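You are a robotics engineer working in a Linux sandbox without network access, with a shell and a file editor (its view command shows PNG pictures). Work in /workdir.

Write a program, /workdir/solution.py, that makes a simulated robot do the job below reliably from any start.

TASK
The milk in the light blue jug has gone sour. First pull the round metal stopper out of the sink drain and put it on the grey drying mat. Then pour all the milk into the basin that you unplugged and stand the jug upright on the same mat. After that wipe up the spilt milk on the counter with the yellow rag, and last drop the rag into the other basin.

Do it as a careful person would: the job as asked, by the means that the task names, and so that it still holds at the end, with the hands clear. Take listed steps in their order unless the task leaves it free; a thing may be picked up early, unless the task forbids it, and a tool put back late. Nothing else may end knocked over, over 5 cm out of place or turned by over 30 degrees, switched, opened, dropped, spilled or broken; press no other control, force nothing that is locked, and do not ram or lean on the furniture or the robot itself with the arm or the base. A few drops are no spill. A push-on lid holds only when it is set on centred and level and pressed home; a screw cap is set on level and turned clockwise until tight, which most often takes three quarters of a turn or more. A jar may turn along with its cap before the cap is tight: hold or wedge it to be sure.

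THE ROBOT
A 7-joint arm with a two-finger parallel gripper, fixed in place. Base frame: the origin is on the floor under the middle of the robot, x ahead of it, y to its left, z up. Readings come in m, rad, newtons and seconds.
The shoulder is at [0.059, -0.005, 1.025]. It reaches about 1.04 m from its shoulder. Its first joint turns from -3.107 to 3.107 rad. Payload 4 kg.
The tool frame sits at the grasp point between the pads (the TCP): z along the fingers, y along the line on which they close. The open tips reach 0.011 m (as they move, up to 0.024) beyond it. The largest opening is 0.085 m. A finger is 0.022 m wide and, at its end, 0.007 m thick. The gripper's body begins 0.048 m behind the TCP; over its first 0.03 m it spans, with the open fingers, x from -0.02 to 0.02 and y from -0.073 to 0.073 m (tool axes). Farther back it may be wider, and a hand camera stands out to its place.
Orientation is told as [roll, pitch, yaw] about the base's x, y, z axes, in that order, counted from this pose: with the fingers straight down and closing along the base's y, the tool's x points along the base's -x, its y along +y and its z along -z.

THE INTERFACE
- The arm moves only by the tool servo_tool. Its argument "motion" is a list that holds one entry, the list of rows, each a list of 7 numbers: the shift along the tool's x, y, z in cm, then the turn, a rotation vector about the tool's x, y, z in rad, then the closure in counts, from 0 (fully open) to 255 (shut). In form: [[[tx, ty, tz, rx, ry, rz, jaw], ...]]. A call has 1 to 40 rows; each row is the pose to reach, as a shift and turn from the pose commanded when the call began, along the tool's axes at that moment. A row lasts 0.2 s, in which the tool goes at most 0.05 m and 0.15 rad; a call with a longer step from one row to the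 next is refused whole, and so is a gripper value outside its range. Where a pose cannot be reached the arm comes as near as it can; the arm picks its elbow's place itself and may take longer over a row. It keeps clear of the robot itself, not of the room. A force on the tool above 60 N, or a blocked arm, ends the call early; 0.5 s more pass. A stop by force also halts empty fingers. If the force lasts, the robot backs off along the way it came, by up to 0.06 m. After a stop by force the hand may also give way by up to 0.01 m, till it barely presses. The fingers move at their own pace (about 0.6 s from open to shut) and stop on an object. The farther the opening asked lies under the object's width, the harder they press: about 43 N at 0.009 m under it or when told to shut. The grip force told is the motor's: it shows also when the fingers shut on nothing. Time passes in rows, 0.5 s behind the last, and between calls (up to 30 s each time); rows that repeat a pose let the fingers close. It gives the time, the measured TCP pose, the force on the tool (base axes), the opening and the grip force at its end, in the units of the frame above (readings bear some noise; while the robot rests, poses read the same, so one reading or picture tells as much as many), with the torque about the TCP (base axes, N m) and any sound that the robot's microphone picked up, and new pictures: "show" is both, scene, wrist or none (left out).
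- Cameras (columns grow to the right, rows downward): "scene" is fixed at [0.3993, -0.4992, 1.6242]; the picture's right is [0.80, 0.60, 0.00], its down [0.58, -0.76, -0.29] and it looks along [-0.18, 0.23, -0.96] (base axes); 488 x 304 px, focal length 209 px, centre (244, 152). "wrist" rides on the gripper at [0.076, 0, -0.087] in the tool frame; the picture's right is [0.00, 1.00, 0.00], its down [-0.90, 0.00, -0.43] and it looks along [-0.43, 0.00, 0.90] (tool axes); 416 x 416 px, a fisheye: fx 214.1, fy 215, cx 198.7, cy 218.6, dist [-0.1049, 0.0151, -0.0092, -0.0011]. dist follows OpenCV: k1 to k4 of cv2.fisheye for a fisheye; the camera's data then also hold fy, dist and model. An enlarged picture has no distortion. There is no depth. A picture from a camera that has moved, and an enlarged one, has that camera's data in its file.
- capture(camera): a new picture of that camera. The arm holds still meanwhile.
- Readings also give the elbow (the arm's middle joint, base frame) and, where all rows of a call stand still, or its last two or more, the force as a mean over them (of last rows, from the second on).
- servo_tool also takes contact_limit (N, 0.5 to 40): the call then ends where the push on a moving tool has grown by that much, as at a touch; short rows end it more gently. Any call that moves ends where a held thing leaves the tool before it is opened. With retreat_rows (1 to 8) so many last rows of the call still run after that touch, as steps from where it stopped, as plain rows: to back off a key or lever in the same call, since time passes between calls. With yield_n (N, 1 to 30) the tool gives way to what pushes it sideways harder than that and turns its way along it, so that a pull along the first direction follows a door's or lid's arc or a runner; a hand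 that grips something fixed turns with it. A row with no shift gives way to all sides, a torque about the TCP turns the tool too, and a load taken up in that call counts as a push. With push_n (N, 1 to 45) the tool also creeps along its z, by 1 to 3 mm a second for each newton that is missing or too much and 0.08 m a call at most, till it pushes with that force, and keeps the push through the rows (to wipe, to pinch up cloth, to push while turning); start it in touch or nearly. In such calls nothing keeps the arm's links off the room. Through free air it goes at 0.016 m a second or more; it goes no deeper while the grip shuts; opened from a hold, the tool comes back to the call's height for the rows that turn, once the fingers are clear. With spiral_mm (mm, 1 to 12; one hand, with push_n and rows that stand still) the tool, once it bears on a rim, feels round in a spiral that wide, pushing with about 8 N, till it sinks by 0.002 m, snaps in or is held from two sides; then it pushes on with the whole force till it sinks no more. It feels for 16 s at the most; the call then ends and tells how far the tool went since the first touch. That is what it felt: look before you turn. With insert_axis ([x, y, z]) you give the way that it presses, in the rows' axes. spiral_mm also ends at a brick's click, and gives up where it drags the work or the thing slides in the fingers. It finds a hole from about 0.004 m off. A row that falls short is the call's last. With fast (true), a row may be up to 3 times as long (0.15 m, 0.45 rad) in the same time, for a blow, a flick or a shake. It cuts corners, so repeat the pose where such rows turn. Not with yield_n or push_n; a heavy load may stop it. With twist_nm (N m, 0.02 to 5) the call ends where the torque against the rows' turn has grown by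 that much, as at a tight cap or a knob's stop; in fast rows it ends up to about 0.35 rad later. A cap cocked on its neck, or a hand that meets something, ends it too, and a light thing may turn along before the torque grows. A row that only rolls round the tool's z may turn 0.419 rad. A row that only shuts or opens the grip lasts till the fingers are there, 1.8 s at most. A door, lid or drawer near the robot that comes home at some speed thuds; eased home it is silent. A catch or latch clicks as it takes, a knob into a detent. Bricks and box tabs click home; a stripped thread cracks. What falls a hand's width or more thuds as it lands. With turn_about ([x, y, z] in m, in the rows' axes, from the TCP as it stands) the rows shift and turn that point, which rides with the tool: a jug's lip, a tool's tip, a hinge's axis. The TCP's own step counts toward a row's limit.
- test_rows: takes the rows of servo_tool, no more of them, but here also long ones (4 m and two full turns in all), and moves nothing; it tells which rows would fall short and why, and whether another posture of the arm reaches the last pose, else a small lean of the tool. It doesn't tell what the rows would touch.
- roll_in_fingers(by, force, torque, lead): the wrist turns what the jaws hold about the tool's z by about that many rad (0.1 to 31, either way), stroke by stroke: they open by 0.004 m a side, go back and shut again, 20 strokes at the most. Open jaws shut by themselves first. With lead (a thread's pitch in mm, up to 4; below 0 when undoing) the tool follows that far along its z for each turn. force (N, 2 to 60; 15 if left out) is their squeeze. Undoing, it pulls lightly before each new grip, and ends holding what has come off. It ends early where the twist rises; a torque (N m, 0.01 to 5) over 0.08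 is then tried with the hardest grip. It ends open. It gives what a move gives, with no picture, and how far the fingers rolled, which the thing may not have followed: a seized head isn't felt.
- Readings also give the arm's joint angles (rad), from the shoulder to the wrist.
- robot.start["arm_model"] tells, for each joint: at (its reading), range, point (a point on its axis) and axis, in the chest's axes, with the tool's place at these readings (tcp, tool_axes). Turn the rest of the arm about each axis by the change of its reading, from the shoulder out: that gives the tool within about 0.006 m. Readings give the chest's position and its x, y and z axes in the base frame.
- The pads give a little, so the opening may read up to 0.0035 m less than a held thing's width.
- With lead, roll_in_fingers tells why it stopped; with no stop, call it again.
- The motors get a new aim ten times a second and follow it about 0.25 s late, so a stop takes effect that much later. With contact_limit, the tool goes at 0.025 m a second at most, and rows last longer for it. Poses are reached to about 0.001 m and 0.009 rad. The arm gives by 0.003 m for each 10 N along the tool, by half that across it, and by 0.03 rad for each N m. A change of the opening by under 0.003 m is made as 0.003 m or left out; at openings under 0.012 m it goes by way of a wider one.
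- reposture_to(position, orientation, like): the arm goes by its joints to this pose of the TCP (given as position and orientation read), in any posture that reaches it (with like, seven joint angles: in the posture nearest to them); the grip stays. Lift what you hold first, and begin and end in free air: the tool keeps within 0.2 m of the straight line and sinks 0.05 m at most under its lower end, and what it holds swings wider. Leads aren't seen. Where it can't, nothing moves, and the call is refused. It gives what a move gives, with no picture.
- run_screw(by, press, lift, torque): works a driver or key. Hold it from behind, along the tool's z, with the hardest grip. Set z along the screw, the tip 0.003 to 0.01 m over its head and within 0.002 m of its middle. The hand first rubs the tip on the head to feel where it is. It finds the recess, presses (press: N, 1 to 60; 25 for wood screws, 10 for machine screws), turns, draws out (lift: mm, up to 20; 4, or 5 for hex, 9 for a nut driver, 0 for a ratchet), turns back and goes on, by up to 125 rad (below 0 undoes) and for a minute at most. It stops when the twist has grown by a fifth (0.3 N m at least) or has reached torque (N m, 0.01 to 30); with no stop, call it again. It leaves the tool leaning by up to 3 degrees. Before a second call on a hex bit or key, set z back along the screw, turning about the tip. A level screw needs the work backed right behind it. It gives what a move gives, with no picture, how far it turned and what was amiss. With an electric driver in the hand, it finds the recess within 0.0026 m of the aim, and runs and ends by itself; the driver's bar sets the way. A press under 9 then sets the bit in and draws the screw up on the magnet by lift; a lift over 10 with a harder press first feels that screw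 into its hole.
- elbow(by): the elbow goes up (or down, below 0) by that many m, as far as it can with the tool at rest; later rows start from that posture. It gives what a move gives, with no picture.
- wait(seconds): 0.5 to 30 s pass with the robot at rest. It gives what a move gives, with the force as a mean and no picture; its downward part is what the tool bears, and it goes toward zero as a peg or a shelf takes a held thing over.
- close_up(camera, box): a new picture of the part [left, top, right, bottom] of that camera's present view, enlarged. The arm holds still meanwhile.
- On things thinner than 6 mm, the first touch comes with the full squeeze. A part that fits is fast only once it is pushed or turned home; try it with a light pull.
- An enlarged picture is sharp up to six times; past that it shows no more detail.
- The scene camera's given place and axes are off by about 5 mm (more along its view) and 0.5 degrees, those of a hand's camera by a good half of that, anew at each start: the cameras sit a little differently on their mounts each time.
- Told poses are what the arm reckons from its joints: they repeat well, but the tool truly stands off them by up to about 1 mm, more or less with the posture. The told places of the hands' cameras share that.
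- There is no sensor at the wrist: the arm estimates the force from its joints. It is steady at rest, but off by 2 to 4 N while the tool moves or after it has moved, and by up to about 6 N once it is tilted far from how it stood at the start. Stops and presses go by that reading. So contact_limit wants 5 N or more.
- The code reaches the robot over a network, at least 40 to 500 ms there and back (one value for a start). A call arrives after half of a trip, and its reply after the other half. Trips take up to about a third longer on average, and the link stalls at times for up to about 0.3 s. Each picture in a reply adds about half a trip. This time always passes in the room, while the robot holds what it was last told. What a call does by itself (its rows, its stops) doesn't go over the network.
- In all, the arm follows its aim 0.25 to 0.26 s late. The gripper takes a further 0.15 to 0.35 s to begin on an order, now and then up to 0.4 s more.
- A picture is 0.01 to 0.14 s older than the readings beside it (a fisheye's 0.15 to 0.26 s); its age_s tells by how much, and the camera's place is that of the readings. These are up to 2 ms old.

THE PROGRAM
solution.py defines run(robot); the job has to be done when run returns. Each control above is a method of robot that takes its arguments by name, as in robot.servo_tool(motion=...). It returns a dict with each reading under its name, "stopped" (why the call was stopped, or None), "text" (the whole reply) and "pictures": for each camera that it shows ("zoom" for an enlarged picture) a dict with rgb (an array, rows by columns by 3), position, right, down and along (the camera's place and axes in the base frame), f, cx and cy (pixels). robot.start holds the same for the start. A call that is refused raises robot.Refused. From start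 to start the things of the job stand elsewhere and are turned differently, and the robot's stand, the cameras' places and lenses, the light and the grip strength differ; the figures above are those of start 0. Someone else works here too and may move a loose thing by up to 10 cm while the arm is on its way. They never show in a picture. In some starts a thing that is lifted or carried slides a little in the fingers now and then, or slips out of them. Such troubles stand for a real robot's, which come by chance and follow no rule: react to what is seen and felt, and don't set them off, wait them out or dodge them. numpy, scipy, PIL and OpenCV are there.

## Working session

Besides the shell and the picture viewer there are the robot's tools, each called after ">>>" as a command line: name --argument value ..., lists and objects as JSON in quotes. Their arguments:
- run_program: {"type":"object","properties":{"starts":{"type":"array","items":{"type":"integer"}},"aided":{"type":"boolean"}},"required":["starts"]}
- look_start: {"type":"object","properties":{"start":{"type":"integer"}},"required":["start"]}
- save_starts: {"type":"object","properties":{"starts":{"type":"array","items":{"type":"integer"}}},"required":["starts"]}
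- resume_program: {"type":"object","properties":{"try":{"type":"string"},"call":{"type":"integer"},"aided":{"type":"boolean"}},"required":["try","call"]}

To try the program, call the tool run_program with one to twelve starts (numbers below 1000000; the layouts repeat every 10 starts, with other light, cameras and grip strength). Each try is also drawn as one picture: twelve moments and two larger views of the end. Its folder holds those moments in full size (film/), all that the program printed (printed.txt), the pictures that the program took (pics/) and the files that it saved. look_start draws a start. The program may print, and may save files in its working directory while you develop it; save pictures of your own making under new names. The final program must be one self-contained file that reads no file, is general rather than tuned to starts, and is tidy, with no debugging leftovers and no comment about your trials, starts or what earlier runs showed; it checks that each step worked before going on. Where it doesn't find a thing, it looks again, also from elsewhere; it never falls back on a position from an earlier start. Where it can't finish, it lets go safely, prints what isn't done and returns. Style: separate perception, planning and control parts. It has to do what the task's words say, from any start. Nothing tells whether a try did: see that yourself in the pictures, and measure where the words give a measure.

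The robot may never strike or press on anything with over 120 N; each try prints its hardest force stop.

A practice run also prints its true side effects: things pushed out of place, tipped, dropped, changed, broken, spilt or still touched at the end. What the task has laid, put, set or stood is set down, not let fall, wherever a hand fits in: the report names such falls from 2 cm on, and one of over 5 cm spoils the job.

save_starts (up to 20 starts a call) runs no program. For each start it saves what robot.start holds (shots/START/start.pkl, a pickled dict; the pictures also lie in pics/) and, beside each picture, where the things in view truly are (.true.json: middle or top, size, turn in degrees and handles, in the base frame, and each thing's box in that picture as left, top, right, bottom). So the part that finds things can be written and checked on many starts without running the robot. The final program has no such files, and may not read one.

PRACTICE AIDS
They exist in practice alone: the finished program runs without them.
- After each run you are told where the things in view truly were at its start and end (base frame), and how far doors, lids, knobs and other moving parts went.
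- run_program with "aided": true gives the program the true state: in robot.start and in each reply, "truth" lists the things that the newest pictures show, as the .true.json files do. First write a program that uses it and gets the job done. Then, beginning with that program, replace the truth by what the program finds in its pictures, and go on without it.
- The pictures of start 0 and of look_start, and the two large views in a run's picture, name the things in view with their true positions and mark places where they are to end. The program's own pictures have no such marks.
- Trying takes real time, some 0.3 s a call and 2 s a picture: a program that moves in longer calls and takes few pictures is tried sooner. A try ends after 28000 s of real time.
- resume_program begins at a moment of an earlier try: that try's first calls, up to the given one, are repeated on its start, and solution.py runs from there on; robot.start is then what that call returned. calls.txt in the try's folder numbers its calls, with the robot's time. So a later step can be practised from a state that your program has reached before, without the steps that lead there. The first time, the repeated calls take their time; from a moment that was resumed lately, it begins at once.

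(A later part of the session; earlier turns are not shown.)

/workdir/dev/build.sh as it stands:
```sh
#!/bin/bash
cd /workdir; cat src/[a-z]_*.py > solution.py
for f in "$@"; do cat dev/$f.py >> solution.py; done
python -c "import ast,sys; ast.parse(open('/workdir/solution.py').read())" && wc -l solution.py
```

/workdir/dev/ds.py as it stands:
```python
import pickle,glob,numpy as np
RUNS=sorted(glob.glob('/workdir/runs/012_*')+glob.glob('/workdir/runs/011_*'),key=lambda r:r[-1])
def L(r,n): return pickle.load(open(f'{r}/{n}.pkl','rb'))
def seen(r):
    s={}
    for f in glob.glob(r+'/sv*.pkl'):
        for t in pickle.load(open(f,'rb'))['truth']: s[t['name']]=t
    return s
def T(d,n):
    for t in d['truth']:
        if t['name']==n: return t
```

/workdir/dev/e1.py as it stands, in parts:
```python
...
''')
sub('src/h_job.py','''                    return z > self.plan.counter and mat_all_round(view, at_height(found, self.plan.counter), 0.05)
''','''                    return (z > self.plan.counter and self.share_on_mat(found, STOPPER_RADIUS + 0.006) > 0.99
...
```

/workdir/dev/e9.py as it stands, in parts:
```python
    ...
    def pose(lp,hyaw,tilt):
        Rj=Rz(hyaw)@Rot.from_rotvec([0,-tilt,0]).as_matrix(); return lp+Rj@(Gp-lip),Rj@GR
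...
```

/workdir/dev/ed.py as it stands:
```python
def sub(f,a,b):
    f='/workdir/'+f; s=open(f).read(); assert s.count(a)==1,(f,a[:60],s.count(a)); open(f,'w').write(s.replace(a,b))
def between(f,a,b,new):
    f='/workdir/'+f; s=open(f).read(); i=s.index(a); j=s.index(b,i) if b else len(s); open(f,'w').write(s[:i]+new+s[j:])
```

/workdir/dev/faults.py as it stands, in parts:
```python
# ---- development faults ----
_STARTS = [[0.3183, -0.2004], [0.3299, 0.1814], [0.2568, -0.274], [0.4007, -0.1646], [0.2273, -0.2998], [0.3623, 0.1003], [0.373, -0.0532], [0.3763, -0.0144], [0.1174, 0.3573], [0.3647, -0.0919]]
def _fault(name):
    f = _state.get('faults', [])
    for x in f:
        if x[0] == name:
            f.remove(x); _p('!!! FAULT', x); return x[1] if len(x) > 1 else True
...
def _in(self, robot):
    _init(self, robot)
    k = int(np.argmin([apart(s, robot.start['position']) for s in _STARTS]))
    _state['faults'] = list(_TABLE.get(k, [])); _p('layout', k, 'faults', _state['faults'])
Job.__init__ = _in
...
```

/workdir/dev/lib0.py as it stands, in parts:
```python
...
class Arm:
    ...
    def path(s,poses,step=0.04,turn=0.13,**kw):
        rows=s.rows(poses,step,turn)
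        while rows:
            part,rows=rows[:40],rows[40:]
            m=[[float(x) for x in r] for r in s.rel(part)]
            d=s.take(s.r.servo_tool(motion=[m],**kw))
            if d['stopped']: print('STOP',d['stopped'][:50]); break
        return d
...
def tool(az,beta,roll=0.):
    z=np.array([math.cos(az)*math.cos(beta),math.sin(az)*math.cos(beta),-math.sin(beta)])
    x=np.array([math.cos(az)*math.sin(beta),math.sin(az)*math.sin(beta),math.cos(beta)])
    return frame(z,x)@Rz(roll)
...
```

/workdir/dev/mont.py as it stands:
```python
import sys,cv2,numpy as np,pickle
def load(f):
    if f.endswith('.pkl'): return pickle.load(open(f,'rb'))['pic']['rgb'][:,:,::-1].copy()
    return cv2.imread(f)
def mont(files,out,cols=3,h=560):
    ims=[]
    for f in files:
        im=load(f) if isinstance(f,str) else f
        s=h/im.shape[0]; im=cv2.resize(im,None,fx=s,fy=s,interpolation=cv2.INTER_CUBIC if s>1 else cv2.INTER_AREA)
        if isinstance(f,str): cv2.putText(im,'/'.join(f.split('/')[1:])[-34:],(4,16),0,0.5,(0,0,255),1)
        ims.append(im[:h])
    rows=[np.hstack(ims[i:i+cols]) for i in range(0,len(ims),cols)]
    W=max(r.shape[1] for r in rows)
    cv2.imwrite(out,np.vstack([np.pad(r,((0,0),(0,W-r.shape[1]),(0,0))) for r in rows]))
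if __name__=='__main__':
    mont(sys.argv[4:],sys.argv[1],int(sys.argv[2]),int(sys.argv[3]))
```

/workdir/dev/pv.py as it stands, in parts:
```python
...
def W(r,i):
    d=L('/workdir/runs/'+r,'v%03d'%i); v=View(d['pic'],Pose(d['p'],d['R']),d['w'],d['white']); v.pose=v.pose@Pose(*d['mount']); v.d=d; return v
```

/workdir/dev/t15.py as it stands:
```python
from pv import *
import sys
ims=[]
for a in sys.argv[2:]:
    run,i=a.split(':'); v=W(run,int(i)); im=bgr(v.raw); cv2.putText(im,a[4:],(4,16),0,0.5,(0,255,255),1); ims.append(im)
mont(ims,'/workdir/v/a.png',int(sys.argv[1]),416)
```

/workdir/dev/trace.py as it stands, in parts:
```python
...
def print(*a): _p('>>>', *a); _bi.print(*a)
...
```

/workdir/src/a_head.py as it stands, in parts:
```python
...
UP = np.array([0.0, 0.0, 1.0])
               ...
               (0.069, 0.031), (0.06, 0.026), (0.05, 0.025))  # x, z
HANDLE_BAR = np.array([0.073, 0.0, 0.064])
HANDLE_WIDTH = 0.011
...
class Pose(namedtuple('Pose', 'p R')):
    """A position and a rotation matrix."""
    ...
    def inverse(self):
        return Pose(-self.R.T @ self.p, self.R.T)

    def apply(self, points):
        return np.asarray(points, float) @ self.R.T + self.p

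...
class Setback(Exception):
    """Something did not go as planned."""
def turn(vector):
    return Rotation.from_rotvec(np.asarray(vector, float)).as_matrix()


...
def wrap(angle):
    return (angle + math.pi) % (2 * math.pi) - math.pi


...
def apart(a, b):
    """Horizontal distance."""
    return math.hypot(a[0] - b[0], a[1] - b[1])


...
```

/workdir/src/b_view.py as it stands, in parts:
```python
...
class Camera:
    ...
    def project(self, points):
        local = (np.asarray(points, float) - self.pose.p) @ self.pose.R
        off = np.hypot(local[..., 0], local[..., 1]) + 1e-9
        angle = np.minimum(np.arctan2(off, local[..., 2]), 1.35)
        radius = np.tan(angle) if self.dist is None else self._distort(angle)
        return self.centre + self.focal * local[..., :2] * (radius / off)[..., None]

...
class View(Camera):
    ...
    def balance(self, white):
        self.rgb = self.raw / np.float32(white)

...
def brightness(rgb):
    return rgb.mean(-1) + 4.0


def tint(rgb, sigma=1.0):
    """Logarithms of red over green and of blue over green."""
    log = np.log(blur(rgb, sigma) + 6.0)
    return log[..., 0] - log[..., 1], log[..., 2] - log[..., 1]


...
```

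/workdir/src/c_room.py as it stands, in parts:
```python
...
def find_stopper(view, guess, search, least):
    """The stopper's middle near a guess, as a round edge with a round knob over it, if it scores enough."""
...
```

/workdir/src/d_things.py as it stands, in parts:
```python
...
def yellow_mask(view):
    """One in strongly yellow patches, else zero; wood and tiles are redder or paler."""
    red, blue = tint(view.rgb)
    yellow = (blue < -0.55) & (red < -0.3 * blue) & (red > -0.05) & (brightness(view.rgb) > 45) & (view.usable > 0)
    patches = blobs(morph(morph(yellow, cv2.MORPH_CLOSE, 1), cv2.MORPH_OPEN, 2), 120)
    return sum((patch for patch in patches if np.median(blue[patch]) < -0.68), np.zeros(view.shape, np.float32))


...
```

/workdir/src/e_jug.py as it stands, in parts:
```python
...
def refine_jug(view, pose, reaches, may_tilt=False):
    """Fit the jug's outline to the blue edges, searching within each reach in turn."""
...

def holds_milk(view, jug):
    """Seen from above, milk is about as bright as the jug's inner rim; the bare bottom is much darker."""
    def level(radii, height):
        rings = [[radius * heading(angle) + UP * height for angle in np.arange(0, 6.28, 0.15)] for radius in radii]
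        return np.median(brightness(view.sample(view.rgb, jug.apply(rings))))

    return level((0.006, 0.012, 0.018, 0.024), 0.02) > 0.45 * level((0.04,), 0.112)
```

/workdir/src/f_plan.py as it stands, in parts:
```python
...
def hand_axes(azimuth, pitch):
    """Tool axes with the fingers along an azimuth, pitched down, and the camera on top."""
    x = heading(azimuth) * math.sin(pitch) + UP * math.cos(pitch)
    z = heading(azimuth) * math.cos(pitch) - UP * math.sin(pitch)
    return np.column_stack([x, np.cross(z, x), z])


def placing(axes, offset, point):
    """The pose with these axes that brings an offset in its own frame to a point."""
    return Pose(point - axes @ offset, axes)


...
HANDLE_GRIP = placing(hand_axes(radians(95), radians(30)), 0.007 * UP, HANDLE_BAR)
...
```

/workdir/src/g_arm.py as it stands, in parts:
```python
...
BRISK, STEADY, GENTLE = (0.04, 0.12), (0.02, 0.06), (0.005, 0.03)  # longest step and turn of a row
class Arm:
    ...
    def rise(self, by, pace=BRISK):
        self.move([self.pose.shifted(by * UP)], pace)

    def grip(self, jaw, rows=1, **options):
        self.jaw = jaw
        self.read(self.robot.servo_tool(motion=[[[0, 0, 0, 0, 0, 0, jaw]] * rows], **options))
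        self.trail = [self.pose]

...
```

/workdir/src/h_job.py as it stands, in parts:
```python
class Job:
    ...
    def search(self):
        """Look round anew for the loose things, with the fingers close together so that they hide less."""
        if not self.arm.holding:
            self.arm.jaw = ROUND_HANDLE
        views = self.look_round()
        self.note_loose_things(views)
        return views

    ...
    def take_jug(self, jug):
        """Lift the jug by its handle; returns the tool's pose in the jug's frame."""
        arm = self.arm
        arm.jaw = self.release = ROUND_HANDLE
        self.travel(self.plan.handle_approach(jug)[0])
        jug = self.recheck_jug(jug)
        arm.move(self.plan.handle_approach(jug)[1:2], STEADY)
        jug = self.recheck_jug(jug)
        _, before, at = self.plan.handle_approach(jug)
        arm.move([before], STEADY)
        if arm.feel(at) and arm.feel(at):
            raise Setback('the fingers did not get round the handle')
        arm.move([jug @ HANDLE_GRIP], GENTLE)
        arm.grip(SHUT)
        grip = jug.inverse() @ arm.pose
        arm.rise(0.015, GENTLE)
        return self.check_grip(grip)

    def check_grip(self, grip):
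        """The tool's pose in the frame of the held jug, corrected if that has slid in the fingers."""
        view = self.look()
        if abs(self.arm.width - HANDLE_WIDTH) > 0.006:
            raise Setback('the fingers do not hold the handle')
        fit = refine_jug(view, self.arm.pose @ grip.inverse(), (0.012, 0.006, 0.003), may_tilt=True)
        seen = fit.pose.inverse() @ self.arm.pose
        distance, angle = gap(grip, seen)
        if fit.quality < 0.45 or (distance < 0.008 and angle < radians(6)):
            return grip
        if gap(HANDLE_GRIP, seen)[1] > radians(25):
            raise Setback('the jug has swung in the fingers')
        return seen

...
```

View /workdir/v/a.png

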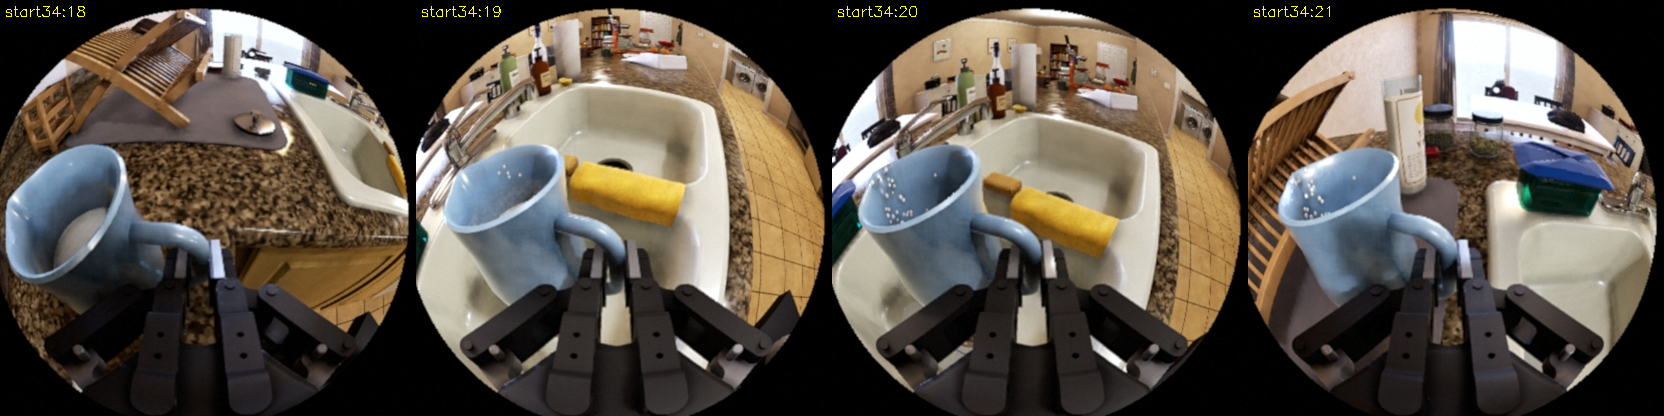

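```bash
cd /workdir/dev; cat > t23.py <<'E'
from pv import *
import os,re
for run in sorted(glob.glob('/workdir/runs/'+sys.argv[1]+'_*')):
    out=[]; ref=None; big=0
    for f in sorted(glob.glob(run+'/v*.pkl')):
        d=pickle.load(open(f,'rb'))
        if d['stage'][-1] not in('take_jug','pour','put_jug_on_mat') or d['w']>0.02: continue
        t=[x for x in d['truth'] or [] if x['name']=='milk jug']
        if not t: continue
        I=Pose(d['p'],d['R']).inverse()
        c=I.apply(t[0]['centre'])*1000; h=I.apply(t[0]['handles'][0])*1000
        if ref is None: ref=c,h
        big=max(big,np.linalg.norm(c-ref[0]))
        out.append('h%s c%s t%d'%(np.round(h-ref[1]).astype(int),np.round(c-ref[0]).astype(int),t[0]['tilt']))
    if big>3: print(run[-11:],np.round(ref[1]),' | '.join(out[1:]))
E
python t23.py '0[12][7890]' 2>&1 | grep -v Warn
```

```text
017_start32 [0. 1. 9.] h[-3  0  2] c[-3  1  3] t5 | h[-3  0  2] c[-3  0  2] t4 | h[-4  0  2] c[-4  1  3] t3
017_start33 [1. 1. 8.] h[-4  0  2] c[-5  1  2] t1 | h[-4  0  2] c[-4  1  2] t2 | h[-5 -1  3] c[-5  0  3] t5
017_start34 [ 2.  1. 11.] h[-6  0  2] c[-3  3 16] t12 | h[-6  0  2] c[-3  3 15] t2 | h[-7  0  2] c[-4  3 15] t5
017_start37 [3. 1. 7.] h[-1  0  0] c[ 0 -1 -1] t1 | h[-1 -1  0] c[ 0  0 -1] t1 | h[-6  0  0] c[-5  0  2] t2
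017_start38 [ 3.  1. 11.] h[0 0 0] c[0 1 0] t1 | h[-6  0  2] c[-6  0  2] t2 | h[-8  0  3] c[-7  0  4] t4
018_start30 [ 1.  0. 12.] h[1 0 0] c[ 0 -1  1] t1 | h[1 1 0] c[ 1 -1  0] t1 | h[-3  0  1] c[-3  0  2] t1
018_start37 [1. 1. 7.] h[-4  0  3] c[-4 -1  2] t3 | h[-5 -1 -1] c[-5 -1  0] t8 | h[-5 -1 -1] c[-5 -1  0] t7
018_start38 [ 3.  1. 10.] h[-7  0  2] c[-6  0  2] t2 | h[-6  0  2] c[-6  0  2] t3 | h[-7  0  2] c[-6  0  2] t3
019_start43 [-0.  1.  5.] h[-4  1  1] c[-4  0  2] t3 | h[-4  0  1] c[-3  0  3] t2 | h[-5  0  2] c[-4  0  3] t6
019_start45 [ 2.  1. 10.] h[-6  0  3] c[-6  0  3] t4 | h[-6  0  0] c[-5  0  0] t5 | h[-6  1  0] c[-6  1  0] t5
019_start48 [ 1.  0. 10.] h[0 0 0] c[0 0 0] t1 | h[-5  1 -5] c[-4  0 -2] t4 | h[-4  1 -5] c[-2  1 -1] t3
020_start43 [-10.   3.  11.] h[ 6 -3 -8] c[-33  54  29] t65 | h[ 5 -2 -5] c[-10   8  15] t46 | h[ 4 -2 -6] c[-11   8  15] t46
020_start47 [-9.  2. 16.] h[-1  0 -1] c[ 0  0 -1] t3 | h[ 0 -2 -3] c[ 6 -2  2] t10 | h[ 0 -2 -3] c[ 5 -1  2] t1
020_start48 [ 1. -0. 10.] h[0 0 0] c[ 0  0 -1] t1 | h[-4  0  1] c[-3  0  1] t1 | h[-3  2  1] c[-3  1  2] t2
```

```bash
cd /workdir/dev; cat > e2.py <<'E'
from ed import *
sub('src/a_head.py',"HANDLE_BAR = np.array([0.073, 0.0, 0.064])","HANDLE_BAR = np.array([0.073, 0.0, 0.059])  # low on the straight part, which leaves room for the jug to slide")
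sub('src/e_jug.py','''def holds_milk(view, jug):''','''def fit_held_jug(view, jug, tool):
    """The pose of the jug in the fingers, near an expected one; it can swing about the handle and between the pads."""
    bar, fits = jug.apply(HANDLE_BAR), []
    for round_bar, between_pads in itertools.product(np.radians([0, -16, 16]), repeat=2):
        swing = turn(between_pads * tool.R[:, 1]) @ turn(round_bar * jug.R[:, 2])
        start = Pose(bar + swing @ (jug.p - bar), swing @ jug.R)
        fits.append(refine_jug(view, start, (0.012, 0.006, 0.003), may_tilt=True))
        if fits[0].quality > 0.66:
            break
    return max(fits, key=lambda fit: fit.quality)


def holds_milk(view, jug):''')
sub('src/h_job.py','''        arm.rise(0.015, GENTLE)
        return self.check_grip(grip)
''','''        arm.rise(0.015, GENTLE)
        if abs(arm.width - HANDLE_WIDTH) > 0.002:
            raise Setback('the fingers do not hold the straight part of the handle')
        return self.check_grip(grip)
''')
sub('src/h_job.py','''        if abs(self.arm.width - HANDLE_WIDTH) > 0.006:
            raise Setback('the fingers do not hold the handle')
        fit = refine_jug(view, self.arm.pose @ grip.inverse(), (0.012, 0.006, 0.003), may_tilt=True)
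''','''        if not self.arm.holding:
            raise Setback('the jug has left the fingers')
        fit = fit_held_jug(view, self.arm.pose @ grip.inverse(), self.arm.pose)
''')
E
python e2.py
cat > t24.py <<'E'
from pv import *
import os,re,time
for run in sorted(glob.glob('/workdir/runs/'+sys.argv[1]+'_*')):
    out=[]
    for f in sorted(glob.glob(run+'/v*.pkl')):
        d=pickle.load(open(f,'rb'))
        if d['stage'][-1] not in('take_jug','pour','put_jug_on_mat') or d['w']>0.02: continue
        t=[x for x in d['truth'] or [] if x['name']=='milk jug']
        if not t: continue
        v=W(os.path.basename(run),int(f[-7:-4])); tool=Pose(d['p'],d['R']); t0=time.time()
        fit=fit_held_jug(v,tool@HANDLE_GRIP.inverse(),tool)
        e=fit.pose.apply([0.011,0,0.06])-t[0]['centre']
        out.append('q%.2f e%4.1f dz%4.1f tilt %2.0f/%-2d dyaw%3.0f %.1fs'%(fit.quality,np.linalg.norm(e)*1000,e[2]*1000,np.degrees(fit.pose.tilt),t[0]['tilt'],np.degrees(wrap(fit.pose.yaw-radians(t[0]['yaw']))),time.time()-t0))
    if run[-11:] in ('017_start34','017_start32','018_start37','019_start41','020_start47','020_start43','019_start45'): print(run[-11:],' | '.join(out))
E
python t24.py '0[12][7890]' 2>&1 | grep -v Warn
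```

```text
017_start32 q0.84 e 4.5 dz-2.5 tilt  3/1  dyaw  1 0.0s | q0.81 e 5.9 dz-3.5 tilt  3/5  dyaw  1 0.0s | q0.75 e 7.5 dz-4.5 tilt  1/4  dyaw  0 0.0s | q0.87 e 9.9 dz-5.6 tilt  4/3  dyaw  2 0.0s
017_start34 q0.87 e 3.8 dz 2.4 tilt  1/2  dyaw  0 0.1s | q0.68 e 2.5 dz-0.2 tilt 10/12 dyaw  2 0.1s | q0.50 e18.7 dz10.4 tilt 11/2  dyaw  4 0.4s | q1.00 e 3.3 dz 1.9 tilt  5/5  dyaw -1 0.3s
018_start37 q0.87 e 3.2 dz-1.0 tilt  2/2  dyaw -0 0.0s | q0.79 e 3.7 dz-2.4 tilt  2/3  dyaw -0 0.0s | q0.77 e 8.8 dz-5.7 tilt  4/8  dyaw  1 0.0s | q0.84 e 6.5 dz-3.3 tilt  3/7  dyaw  1 0.0s
019_start41 q0.97 e 2.3 dz-1.5 tilt  2/2  dyaw  0 0.0s | q0.69 e 6.7 dz-2.7 tilt  3/1  dyaw -3 0.0s | q0.72 e 1.6 dz 0.2 tilt  3/1  dyaw -1 0.0s | q0.73 e 1.6 dz-0.5 tilt  3/1  dyaw -2 0.0s
019_start45 q0.97 e 1.3 dz-0.6 tilt  2/2  dyaw -0 0.0s | q0.75 e 3.0 dz-2.4 tilt  3/4  dyaw  0 0.0s | q0.76 e 4.5 dz-3.5 tilt  3/5  dyaw  1 0.0s | q0.90 e 2.1 dz-1.6 tilt  3/5  dyaw  1 0.0s
020_start43 q0.98 e 3.0 dz-0.1 tilt  2/3  dyaw -1 0.0s | q0.36 e83.4 dz67.8 tilt 12/65 dyaw 85 0.4s | q0.31 e44.3 dz44.1 tilt 34/46 dyaw 25 0.4s | q0.31 e23.7 dz10.3 tilt 20/46 dyaw-11 0.3s
020_start47 q0.92 e 2.5 dz-0.6 tilt  0/2  dyaw -0 0.0s | q0.89 e 3.1 dz-3.1 tilt  3/3  dyaw -1 0.7s | q0.74 e 3.3 dz-0.4 tilt 12/10 dyaw -0 0.4s | q0.83 e 3.1 dz-1.8 tilt  0/1  dyaw  1 0.0s
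```

```bash
cd /workdir/dev; cat > t25.py <<'E'
from pv import *
import os,re,time
cases=[]
for run in sorted(glob.glob('/workdir/runs/0[12][7890]_*')):
    if run.endswith('020_start43'): continue
    for f in sorted(glob.glob(run+'/v*.pkl')):
        d=pickle.load(open(f,'rb'))
        if d['stage'][-1] not in('take_jug','pour','put_jug_on_mat') or d['w']>0.02: continue
        t=[x for x in d['truth'] or [] if x['name']=='milk jug']
        if t: cases.append((run[-11:]+f[-7:-4],W(os.path.basename(run),int(f[-7:-4])),Pose(d['p'],d['R']),t[0]))
G=placing(hand_axes(radians(95), radians(30)), 0.007 * UP, np.array([0.073,0,0.064]))
def fh(view,jug,tool,reaches,thr):
    bar, fits = jug.apply(HANDLE_BAR), []
    for round_bar, between_pads in itertools.product(np.radians([0, -16, 16]), repeat=2):
        swing = turn(between_pads * tool.R[:, 1]) @ turn(round_bar * jug.R[:, 2])
        start = Pose(bar + swing @ (jug.p - bar), swing @ jug.R)
        fits.append(refine_jug(view, start, reaches, may_tilt=True))
        if fits[0].quality > thr: break
    return max(fits, key=lambda fit: fit.quality)
for reaches,thr in (((0.012,0.006,0.003),0.66),((0.012,0.008,0.006,0.004,0.003),0.66),((0.012,0.012,0.006,0.006,0.004,0.003,0.003),0.66),((0.012,0.008,0.006,0.004,0.003),1.1)):
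    R=[]
    for n,v,tool,t in cases:
        fit=fh(v,tool@G.inverse(),tool,reaches,thr)
        e=fit.pose.apply([0.011,0,0.06])-t['centre']
        R.append((fit.quality,np.linalg.norm(e)*1000,e[2]*1000,abs(np.degrees(fit.pose.tilt)-t['tilt'])))
    R=np.array(R); print(reaches,thr,'q',np.percentile(R[:,0],[0,5,50]),'e',np.percentile(R[:,1],[50,90,100]),'dz',np.percentile(R[:,2],[0,50,100]),'tilt',np.percentile(R[:,3],[50,90,100]),cases[np.argmax(R[:,1])][0])
E
python t25.py 2>&1 | grep -v Warn
```

```text
(0.012, 0.006, 0.003) 0.66 q [0.635 0.715 0.834] e [3.598 6.019 9.29 ] dz [-6.44  -1.728  2.642] tilt [0.661 2.203 4.08 ] 017_start32021
(0.012, 0.008, 0.006, 0.004, 0.003) 0.66 q [0.644 0.711 0.839] e [3.65  6.251 8.087] dz [-6.216 -1.753  2.572] tilt [0.69  1.933 3.491] 019_start41019
(0.012, 0.012, 0.006, 0.006, 0.004, 0.003, 0.003) 0.66 q [0.64  0.727 0.843] e [3.669 6.427 7.98 ] dz [-5.978 -1.82   2.672] tilt [0.666 2.02  3.571] 019_start41019
(0.012, 0.008, 0.006, 0.004, 0.003) 1.1 q [0.644 0.74  0.85 ] e [ 3.465  6.569 26.231] dz [-6.216 -1.486 15.34 ] tilt [0.647 2.696 5.979] 019_start43020
```

```bash
cd /workdir/dev; cat > e3.py <<'E'
from ed import *
between('src/e_jug.py','def fit_held_jug','def holds_milk','''def fit_held_jug(view, jug, tool):
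    """The pose of the jug in the fingers, near an expected one; it can swing about the handle and between the pads."""
    def fit(round_bar, between_pads):
        swing = turn(between_pads * tool.R[:, 1]) @ turn(round_bar * jug.R[:, 2])
        start = Pose(bar + swing @ (jug.p - bar), swing @ jug.R)
        return refine_jug(view, start, (0.012, 0.008, 0.006, 0.004, 0.003), may_tilt=True)

    bar = jug.apply(HANDLE_BAR)
    plain = fit(0, 0)
    if plain.quality > 0.6:
        return plain
    swings = itertools.product(np.radians([-16, 0, 16]), repeat=2)
    return max((fit(*swing) for swing in swings), key=lambda swung: swung.quality)


''')
between('dev/faults.py','_STARTS =','def _fault','''_KEYS = {0: (0.38, -0.493), 2: (0.451, -0.493), 3: (0.717, 0.02), 4: (0.451, -0.423), 5: (0.617, 0.22), 6: (0.38, -0.423), 7: (0.617, -0.08), 1: (0.617, 0.12), 9: (0.567, -0.13)}
''')
sub('dev/faults.py',"""    k = int(np.argmin([apart(s, robot.start['position']) for s in _STARTS]))
""","""    c = [t['centre'] for t in robot.start['truth'] if t['name'] == 'washing-up sink'][0]
    k = min(_KEYS, key=lambda k: apart(_KEYS[k], c))
""")
E
python e3.py
cat > table.py <<'E'
_TABLE = {
 0: [('stopper_basin', (0.0, 0.0)), ('jug_basin',), ('rag_to_spill', 0.25)],
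 2: [('jug_moved', (3.14, 0.09)), ('jug_mat',), ('rag_wiping',)],
 3: [('stopper_basin', (0.04, 0.08)), ('jug_lift',), ('rag_to_basin', 0.3)],
 5: [('jug_lift_out',), ('rag_to_basin', 0.85)],
 9: [('jug_moved', (-1.0, 0.06)), ('jug_basin',), ('rag_to_spill', 0.85)],
}
E
./build.sh trace table faults
```

```text
1629 solution.py
```

>>> run_program --starts '[40,42,43,45,49]' --aided true

```text
start 40: the program ran to its end; ended at 548 s after 307 calls; force stops 0; side effects: none; picture: runs/021_start40/film.png
truly, at the start (base frame, m): sink stopper middle [0.38, -0.493, 0.742], turned -45.0 degrees; drying mat middle [0.763, -0.093, 0.917], turned -46.0 degrees; milk jug middle [0.502, 0.153, 0.975], turned 9.0 degrees; washing-up sink middle [0.38, -0.493, 0.811], turned -45.0 degrees; yellow rag middle [0.175, -0.566, 0.915], its own corners [[0.098, -0.528, 0.884], [0.207, -0.639, 0.881], [0.253, -0.602, 0.896], [0.144, -0.49, 0.894]], 47% lying open; disposer sink middle [0.1, -0.772, 0.824], turned -45.0 degrees
truly, at the end (base frame, m): sink stopper middle [0.529, -0.085, 0.935], turned 24.0 degrees; drying mat middle [0.763, -0.093, 0.917], turned -46.0 degrees; milk jug middle [0.621, -0.194, 0.979], turned -143.0 degrees; washing-up sink middle [0.38, -0.493, 0.811], turned -45.0 degrees; yellow rag middle [0.09, -0.665, 0.761], its own corners [[0.08, -0.661, 0.748], [0.088, -0.734, 0.747], [0.12, -0.664, 0.748], [0.041, -0.593, 0.749]], 40% lying open; disposer sink middle [0.1, -0.772, 0.824], turned -45.0 degrees; loofah scrubber middle [0.259, -0.647, 0.938]
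truly, parts that move: faucet lever turns from 0 (shut) to 28 (open) degrees: -0 at the start, -0 to -0 on the way, -0 at the end; faucet spout turns from -45 (shut) to 45 (open) degrees: 33 at the start, 33 to 33 on the way, 33 at the end; range front right burner dial turns from 0 (shut) to 240 (open) degrees: 0 at the start, 0 to 0 on the way, 0 at the end; range back right burner dial turns from 0 (shut) to 240 (open) degrees: 0 at the start, 0 to 0 on the way, 0 at the end; faucet mixer turns from -40 (shut) to 40 (open) degrees: 30 at the start, 30 to 30 on the way, 30 at the end; disposer plate turns from 0 (shut) to 360 (open) degrees: 0 at the start, 0 to 0 on the way, 0 at the end; narrow drawer slides from 0 (shut) to 420 (open) mm: 0 at the start, 0 to 0 on the way, 0 at the end
Setback: injected: the held thing left the tool
Setback: injected: the jug has swung
Setback: injected: the held thing left the tool
Setback: the rag was not found
All steps are done.

start 42: the program ran to its end; ended at 617 s after 293 calls; force stops 0; side effects: none; picture: runs/021_start42/film.png
truly, at the start (base frame, m): sink stopper middle [0.451, -0.493, 0.742], turned -45.0 degrees; drying mat middle [0.867, -0.059, 0.917], turned -46.0 degrees; milk jug middle [0.549, 0.107, 0.975], turned -52.0 degrees; washing-up sink middle [0.451, -0.493, 0.811], turned -45.0 degrees; yellow rag middle [0.246, -0.566, 0.915], its own corners [[0.169, -0.528, 0.884], [0.278, -0.639, 0.881], [0.324, -0.602, 0.896], [0.215, -0.49, 0.894]], 47% lying open; disposer sink middle [0.171, -0.772, 0.824], turned -45.0 degrees; loofah scrubber middle [0.33, -0.646, 0.938]
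truly, at the end (base frame, m): sink stopper middle [0.639, -0.054, 0.935], turned -19.0 degrees; drying mat middle [0.867, -0.059, 0.917], turned -46.0 degrees; milk jug middle [0.731, -0.162, 0.979], turned -135.0 degrees; washing-up sink middle [0.451, -0.493, 0.811], turned -45.0 degrees; yellow rag middle [0.171, -0.655, 0.756], its own corners [[0.166, -0.635, 0.747], [0.212, -0.724, 0.749], [0.245, -0.64, 0.755], [0.178, -0.616, 0.747]], 51% lying open; disposer sink middle [0.171, -0.772, 0.824], turned -45.0 degrees; loofah scrubber middle [0.33, -0.646, 0.938]
truly, parts that move: range front right burner dial turns from 0 (shut) to 240 (open) degrees: 0 at the start, 0 to 0 on the way, 0 at the end; range back right burner dial turns from 0 (shut) to 240 (open) degrees: 0 at the start, 0 to 0 on the way, 0 at the end; faucet spout turns from -45 (shut) to 45 (open) degrees: 33 at the start, 33 to 33 on the way, 33 at the end; faucet lever turns from 0 (shut) to 28 (open) degrees: -0 at the start, -0 to -0 on the way, -0 at the end; disposer plate turns from 0 (shut) to 360 (open) degrees: 0 at the start, 0 to 0 on the way, 0 at the end; narrow drawer slides from 0 (shut) to 420 (open) mm: 0 at the start, 0 to 0 on the way, 0 at the end; faucet mixer turns from -40 (shut) to 40 (open) degrees: 30 at the start, 30 to 30 on the way, 30 at the end
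Setback: the jug is not where it was
Setback: injected: the jug has swung
Setback: the jug was not found
Setback: injected: the held thing left the tool
All steps are done.

start 43: the program ran to its end; ended at 215 s after 122 calls; force stops 0; side effects: sink stopper was let fall 4 cm into its place; picture: runs/021_start43/film.png
truly, at the start (base frame, m): sink stopper middle [0.717, 0.02, 0.742], turned 0.0 degrees; drying mat middle [0.705, 0.581, 0.917], turned -1.0 degrees; milk jug middle [0.312, 0.562, 0.975], turned 1.0 degrees; washing-up sink middle [0.717, 0.02, 0.811], turned 0.0 degrees; yellow rag middle [0.624, -0.176, 0.915], its own corners [[0.543, -0.204, 0.884], [0.698, -0.206, 0.881], [0.704, -0.147, 0.896], [0.548, -0.144, 0.894]], 47% lying open; disposer sink middle [0.717, -0.375, 0.824], turned 0.0 degrees
truly, at the end (base frame, m): sink stopper middle [0.717, 0.098, 0.761], turned 0.0 degrees; drying mat middle [0.705, 0.581, 0.917], turned -1.0 degrees; milk jug middle [0.312, 0.562, 0.975], turned 1.0 degrees; washing-up sink middle [0.717, 0.02, 0.811], turned 0.0 degrees; yellow rag middle [0.624, -0.176, 0.915], its own corners [[0.543, -0.204, 0.884], [0.698, -0.206, 0.881], [0.704, -0.147, 0.896], [0.548, -0.144, 0.894]], 47% lying open; disposer sink middle [0.717, -0.375, 0.824], turned 0.0 degrees
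truly, parts that move: faucet spout turns from -45 (shut) to 45 (open) degrees: 33 at the start, 33 to 33 on the way, 33 at the end; faucet lever turns from 0 (shut) to 28 (open) degrees: -0 at the start, -0 to -0 on the way, -0 at the end; faucet mixer turns from -40 (shut) to 40 (open) degrees: 30 at the start, 30 to 30 on the way, 30 at the end
Setback: injected: the held thing left the tool
Setback: the stopper was not found
Setback: the stopper was not found
Setback: the stopper was not found
Setback: the stopper was not found
Not done: put the stopper on the mat; pour the milk away and stand the jug on the mat; wipe up the spilt milk; drop the rag into the other basin.

start 45: the program ran to its end; ended at 514 s after 318 calls; force stops 0; side effects: none; picture: runs/021_start45/film.png
truly, at the start (base frame, m): sink stopper middle [0.617, 0.22, 0.742], turned 0.0 degrees; drying mat middle [0.699, 0.715, 0.917], turned -1.0 degrees; milk jug middle [0.224, 0.686, 0.975], turned -141.0 degrees; washing-up sink middle [0.617, 0.22, 0.811], turned 0.0 degrees; yellow rag middle [0.524, 0.024, 0.915], its own corners [[0.443, -0.004, 0.884], [0.598, -0.006, 0.881], [0.604, 0.053, 0.896], [0.448, 0.056, 0.894]], 47% lying open; disposer sink middle [0.617, -0.175, 0.824], turned 0.0 degrees
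truly, at the end (base frame, m): sink stopper middle [0.534, 0.551, 0.935], turned -2.0 degrees; drying mat middle [0.699, 0.715, 0.917], turned -1.0 degrees; milk jug middle [0.678, 0.545, 0.979], turned -90.0 degrees; washing-up sink middle [0.617, 0.22, 0.811], turned 0.0 degrees; yellow rag middle [0.528, 0.103, 0.76], its own corners [[0.45, 0.13, 0.751], [0.511, 0.119, 0.761], [0.606, 0.112, 0.759], [0.548, 0.129, 0.748]], 36% lying open; disposer sink middle [0.617, -0.175, 0.824], turned 0.0 degrees
truly, parts that move: faucet lever turns from 0 (shut) to 28 (open) degrees: -0 at the start, -0 to -0 on the way, -0 at the end; faucet spout turns from -45 (shut) to 45 (open) degrees: 33 at the start, 33 to 33 on the way, 33 at the end; faucet mixer turns from -40 (shut) to 40 (open) degrees: 30 at the start, 30 to 30 on the way, 30 at the end; hand soap pump slides from 0 (shut) to 13 (open) mm: -0 at the start, -0 to -0 on the way, -0 at the end; narrow drawer slides from 0 (shut) to 420 (open) mm: 0 at the start, 0 to 0 on the way, 0 at the end; disposer plate turns from 0 (shut) to 360 (open) degrees: 0 at the start, 0 to 0 on the way, 0 at the end
Setback: injected: the held thing left the tool
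Setback: injected: the held thing left the tool
Setback: the rag was not found
Setback: the rag was not found
Setback: the rag was not found
Not done: drop the rag into the other basin.

start 49: the program ran to its end; ended at 510 s after 259 calls; force stops 0; side effects: none; picture: runs/021_start49/film.png
truly, at the start (base frame, m): sink stopper middle [0.567, -0.13, 0.742], turned 0.0 degrees; drying mat middle [0.555, 0.436, 0.917], turned -1.0 degrees; milk jug middle [0.215, 0.422, 0.975], turned 90.0 degrees; washing-up sink middle [0.567, -0.13, 0.811], turned 0.0 degrees; yellow rag middle [0.474, -0.326, 0.915], its own corners [[0.393, -0.354, 0.884], [0.548, -0.356, 0.881], [0.554, -0.297, 0.896], [0.398, -0.294, 0.894]], 47% lying open; disposer sink middle [0.567, -0.525, 0.824], turned 0.0 degrees
truly, at the end (base frame, m): sink stopper middle [0.455, 0.271, 0.935], turned 34.0 degrees; drying mat middle [0.555, 0.436, 0.917], turned -1.0 degrees; milk jug middle [0.598, 0.265, 0.979], turned -100.0 degrees; washing-up sink middle [0.567, -0.13, 0.811], turned 0.0 degrees; yellow rag middle [0.486, -0.444, 0.759], its own corners [[0.402, -0.46, 0.748], [0.548, -0.495, 0.751], [0.522, -0.441, 0.748], [0.449, -0.424, 0.749]], 45% lying open; disposer sink middle [0.567, -0.525, 0.824], turned 0.0 degrees; loofah scrubber middle [0.59, -0.324, 0.938]; faucet lever middle [0.783, -0.325, 1.063], turned to -0.0 degrees (shut 0.0, open 28.0)
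truly, parts that move: range front right burner dial turns from 0 (shut) to 240 (open) degrees: 0 at the start, 0 to 0 on the way, 0 at the end; faucet lever turns from 0 (shut) to 28 (open) degrees: -0 at the start, -0 to -0 on the way, -0 at the end; faucet spout turns from -45 (shut) to 45 (open) degrees: 33 at the start, 33 to 33 on the way, 33 at the end; faucet mixer turns from -40 (shut) to 40 (open) degrees: 30 at the start, 30 to 30 on the way, 30 at the end; first sink cabinet door turns from 0 (shut) to 90 (open) degrees: 0 at the start, 0 to 0 on the way, 0 at the end; disposer plate turns from 0 (shut) to 360 (open) degrees: 0 at the start, 0 to 0 on the way, 0 at the end; narrow drawer slides from 0 (shut) to 420 (open) mm: 0 at the start, 0 to 0 on the way, 0 at the end
Setback: the jug is not where it was
Setback: injected: the jug has swung
Setback: injected: the held thing left the tool
All steps are done.
```

```bash
cd /workdir/dev; awk '/FAULT/,0' ../runs/021_start43/log.txt | head -24 | cut -c1-150; echo; awk "/FAULT \('rag_to/,0" ../runs/021_start45/log.txt | grep -v "^    mv" | tr '\n' ';' | cut -c1-1800
```

```text
!!! FAULT ('stopper_basin', (0.04, 0.08))
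    mv  [0.7188, 0.1022, 0.8353] F [1.8, 0.2, 0.1] w 0.0213 q [0.2, 0.84, 0.06, 1.33, -0.0, 0.67, -0.13] 
   dropped at [0.7187 0.102  0.8351] width 0.0
>>> Setback: injected: the held thing left the tool
# get_clear t 94.9
    grip 110  [0.7187, 0.102, 0.8351] F [1.9, 0.1, 0.6] w 0.0489 g 0.0 
    mv  [0.6989, 0.1008, 1.1101] F [-0.6, 1.4, 1.8] w 0.0489 q [0.2, 0.61, 0.06, 0.85, -0.0, 1.38, -0.12] 
# stopper_is_on_mat t 99.5
    mv  [0.3662, 0.2741, 1.2197] F [-0.1, 2.1, 0.8] w 0.0489 q [0.55, 0.2, -0.24, 1.09, 0.05, 1.76, -0.05] 
    mv  [0.4564, 0.351, 1.09] F [0.2, 2.3, 0.9] w 0.0489 q [0.53, 0.23, -0.24, 1.56, 0.08, 0.93, -0.06] 
   look 12
  find_stopper None
  find_stopper None
    mv  [0.4391, 0.1525, 1.2195] F [2.0, 1.6, 0.8] w 0.0489 q [0.31, 0.19, -0.09, 1.1, 0.02, 1.76, -0.02] 
    mv  [0.5301, 0.1839, 1.094] F [-1.2, 1.2, 0.1] w 0.0489 q [0.29, 0.18, -0.1, 1.58, 0.03, 0.97, -0.02] 
   look 13
  find_stopper None
  find_stopper None
    mv  [0.4705, 0.0145, 1.2197] F [1.3, 2.1, 1.3] w 0.0489 q [0.07, 0.19, 0.05, 1.09, -0.01, 1.76, 0.01] 
    mv  [0.5867, 0.0187, 0.9578] F [-0.1, 1.0, 1.9] w 0.0489 q [0.05, 0.34, 0.03, 1.85, -0.03, 0.52, 0.03] 
   look 14
  find_stopper None
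  find_stopper None
    mv  [0.3663, 0.2726, 1.2196] F [-0.4, 0.7, -1.2] w 0.0489 q [0.53, 0.2, -0.27, 1.08, 0.06, 1.77, -0.05] 

!!! FAULT ('rag_to_basin', 0.85);   dropped at [0.4922 0.0559 1.1328] width 0.0;>>> Setback: injected: the held thing left the tool;# get_clear t 364.2;    grip 0  [0.4922, 0.0559, 1.1328] F [0.6, 1.1, 2.0] w 0.0853 g 0.1 ;# drop_rag t 365.8;# rag_is_in_basin t 365.8;   look 46;   look 47;  find_rag None true [0.528, 0.103, 0.76];  rag False [0.0845 0.7172 0.9149];# take_rag t 374.4;   look 48;   look 49;  find_rag None true [0.528, 0.103, 0.76];   look 50;   look 51;   look 52;   look 53;   look 54;   look 55;   look 56;   look 57;   look 58;# note_loose_things t 415.3;  find_rag None true [0.528, 0.103, 0.76];  jugs [array([0.624 , 0.4999, 0.9149]), array([0.8   , 0.2679, 0.9149]), array([0.576 , 0.5359, 0.9149])] rag None;>>> Setback: the rag was not found;# get_clear t 415.3;    grip 0  [0.0603, -0.4413, 1.2207] F [-0.9, -0.7, 3.6] w 0.0853 g 0.0 ;# drop_rag t 419.4;# rag_is_in_basin t 419.4;   look 59;   look 60;  find_rag None true [0.528, 0.103, 0.76];  rag False None;# take_rag t 431.0;   look 61;   look 62;   look 63;   look 64;   look 65;   look 66;   look 67;# note_loose_things t 459.2;  find_rag None true [0.528, 0.103, 0.76];  jugs [array([0.636 , 0.4879, 0.9149]), array([0.8   , 0.3159, 0.9149]), array([0.668 , 0.5399, 0.9149])] rag None;>>> Setback: the rag was not found;# get_clear t 459.2;    grip 0  [0.06, 0.4619, 1.2202] F [0.5, -0.8, 1.9] w 0.0853 g 0.1 ;# drop_rag t 463.1;# rag_is_in_basin t 463.1;   look 68;   look 69;  find_rag None true [0.528, 0.103, 0.76];  rag False None;# take_rag t 475.6;   look 70;   look 71;   look 72;   look 73;   look 74;   look 75;   look 76;   look 77;   look 78;   look 79;# note_loose_things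 t 509.4;  find_rag None true [0.528, 0.103, 0.76];  jugs [array([0.64  , 0.4799, 0.9149]), array([0.568 , 0.5319, 0.9149]), arra
```

```bash
cd /workdir/dev; python t15.py 3 021_start43:13 021_start43:14 021_start45:46 021_start45:52 021_start45:53 021_start45:54
```

```text
(no output)
```

View /workdir/v/a.png

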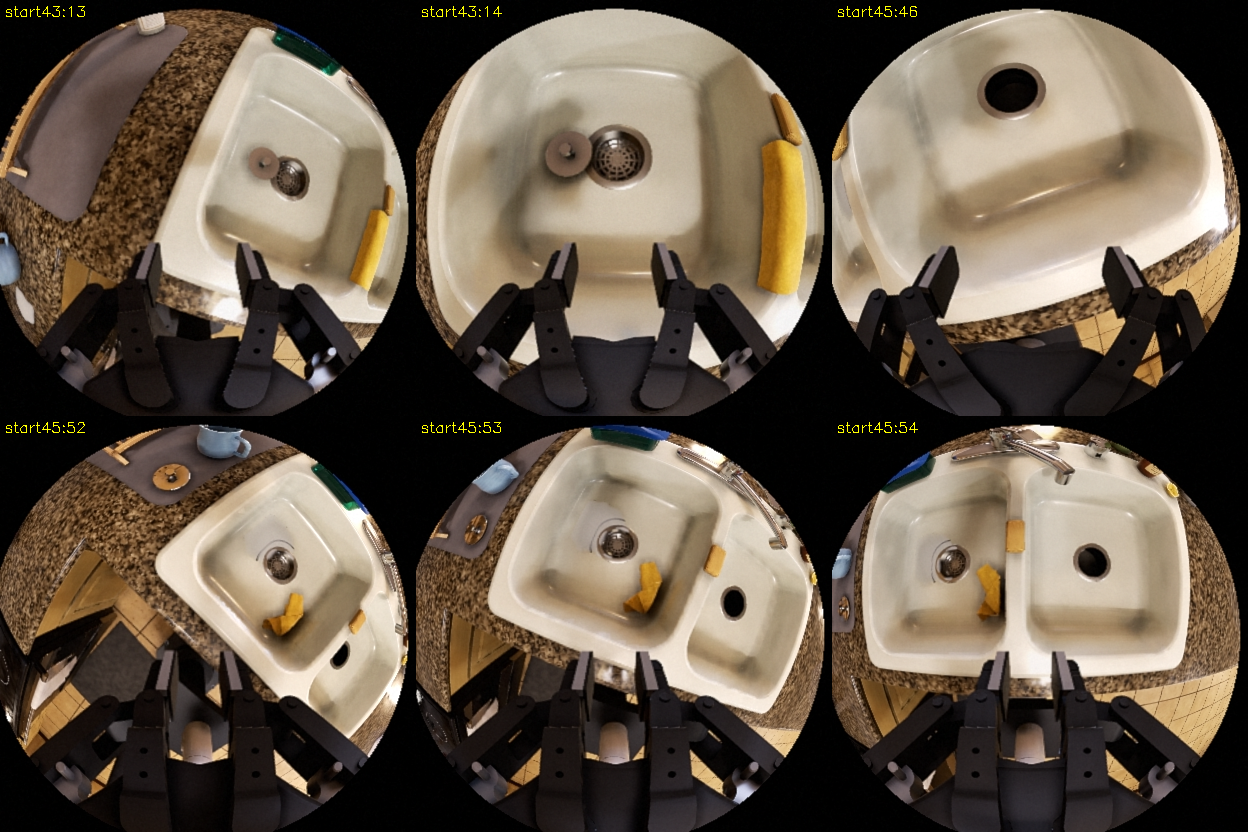

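```bash
cd /workdir/dev; cat > t26.py <<'E'
from pv import *
for i in (52,53,54,55):
    v=W('021_start45',i); p=v.project([0.528,0.103,0.76]); red,blue=tint(v.rgb); m=yellow_mask(v)
    x,y=p.astype(int); sl=(slice(y-20,y+20),slice(x-20,x+20)); k=blue[sl]<-0.55
    print(i,p,k.sum(),m[sl].sum(),'blue',np.percentile(blue[sl][k],[10,50,90]),'ratio',np.percentile(-red[sl][k]/blue[sl][k],[10,50,90]),'bright',np.percentile(brightness(v.rgb)[sl][k],[10,50,90]))
# colours of rag / loofah / others over runs
import os
for run in sorted(glob.glob('/workdir/runs/019_*')):
    r=os.path.basename(run); o=[]
    for name,idx in (('yellow rag',5),('loofah scrubber',5),('yellow rag',len(glob.glob(run+'/v*.pkl')))):
        v=W(r,idx); t=[t for t in v.d['truth'] if t['name']==name]
        if not t: o.append('-'); continue
        v.balance(W(r,15).d['white'])
        x,y=v.project(t[0]['centre']).astype(int); red,blue=tint(v.rgb); sl=(slice(y-4,y+4),slice(x-4,x+4))
        o.append('%s b%.2f r%.2f L%d'%(name[:3],np.median(blue[sl]),np.median(-red[sl]/blue[sl]),np.median(brightness(v.rgb)[sl])))
    print(r,o)
v=W('021_start43',14)
for z in (0.739,0.749,0.759,0.769):
    print(z,[ (least,find_stopper(v,np.array([0.72,0.02,z]),0.2,least)) for least in (0.69,0.6)])
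E
python t26.py 2>&1 | grep -v Warn
```

```text
52 [287.622 199.504] 906 559.0 blue [-1.422 -1.095 -0.708] ratio [0.2   0.263 0.4  ] bright [ 36.108 107.035 141.116]
53 [229.756 173.191] 1030 674.0 blue [-1.592 -1.147 -0.71 ] ratio [0.215 0.268 0.431] bright [ 26.554 102.958 123.196]
54 [158.017 176.051] 790 547.0 blue [-1.389 -1.173 -0.819] ratio [0.221 0.269 0.385] bright [ 47.412  97.565 114.387]
Traceback (most recent call last):
  File "/workdir/dev/t26.py", line 5, in <module>
    print(i,p,k.sum(),m[sl].sum(),'blue',np.percentile(blue[sl][k],[10,50,90]),'ratio',np.percentile(-red[sl][k]/blue[sl][k],[10,50,90]),'bright',np.percentile(brightness(v.rgb)[sl][k],[10,50,90]))
                                         ~~~~~~~~~~~~~^^^^^^^^^^^^^^^^^^^^^^^^
IndexError: index -1 is out of bounds for axis 0 with size 0
```

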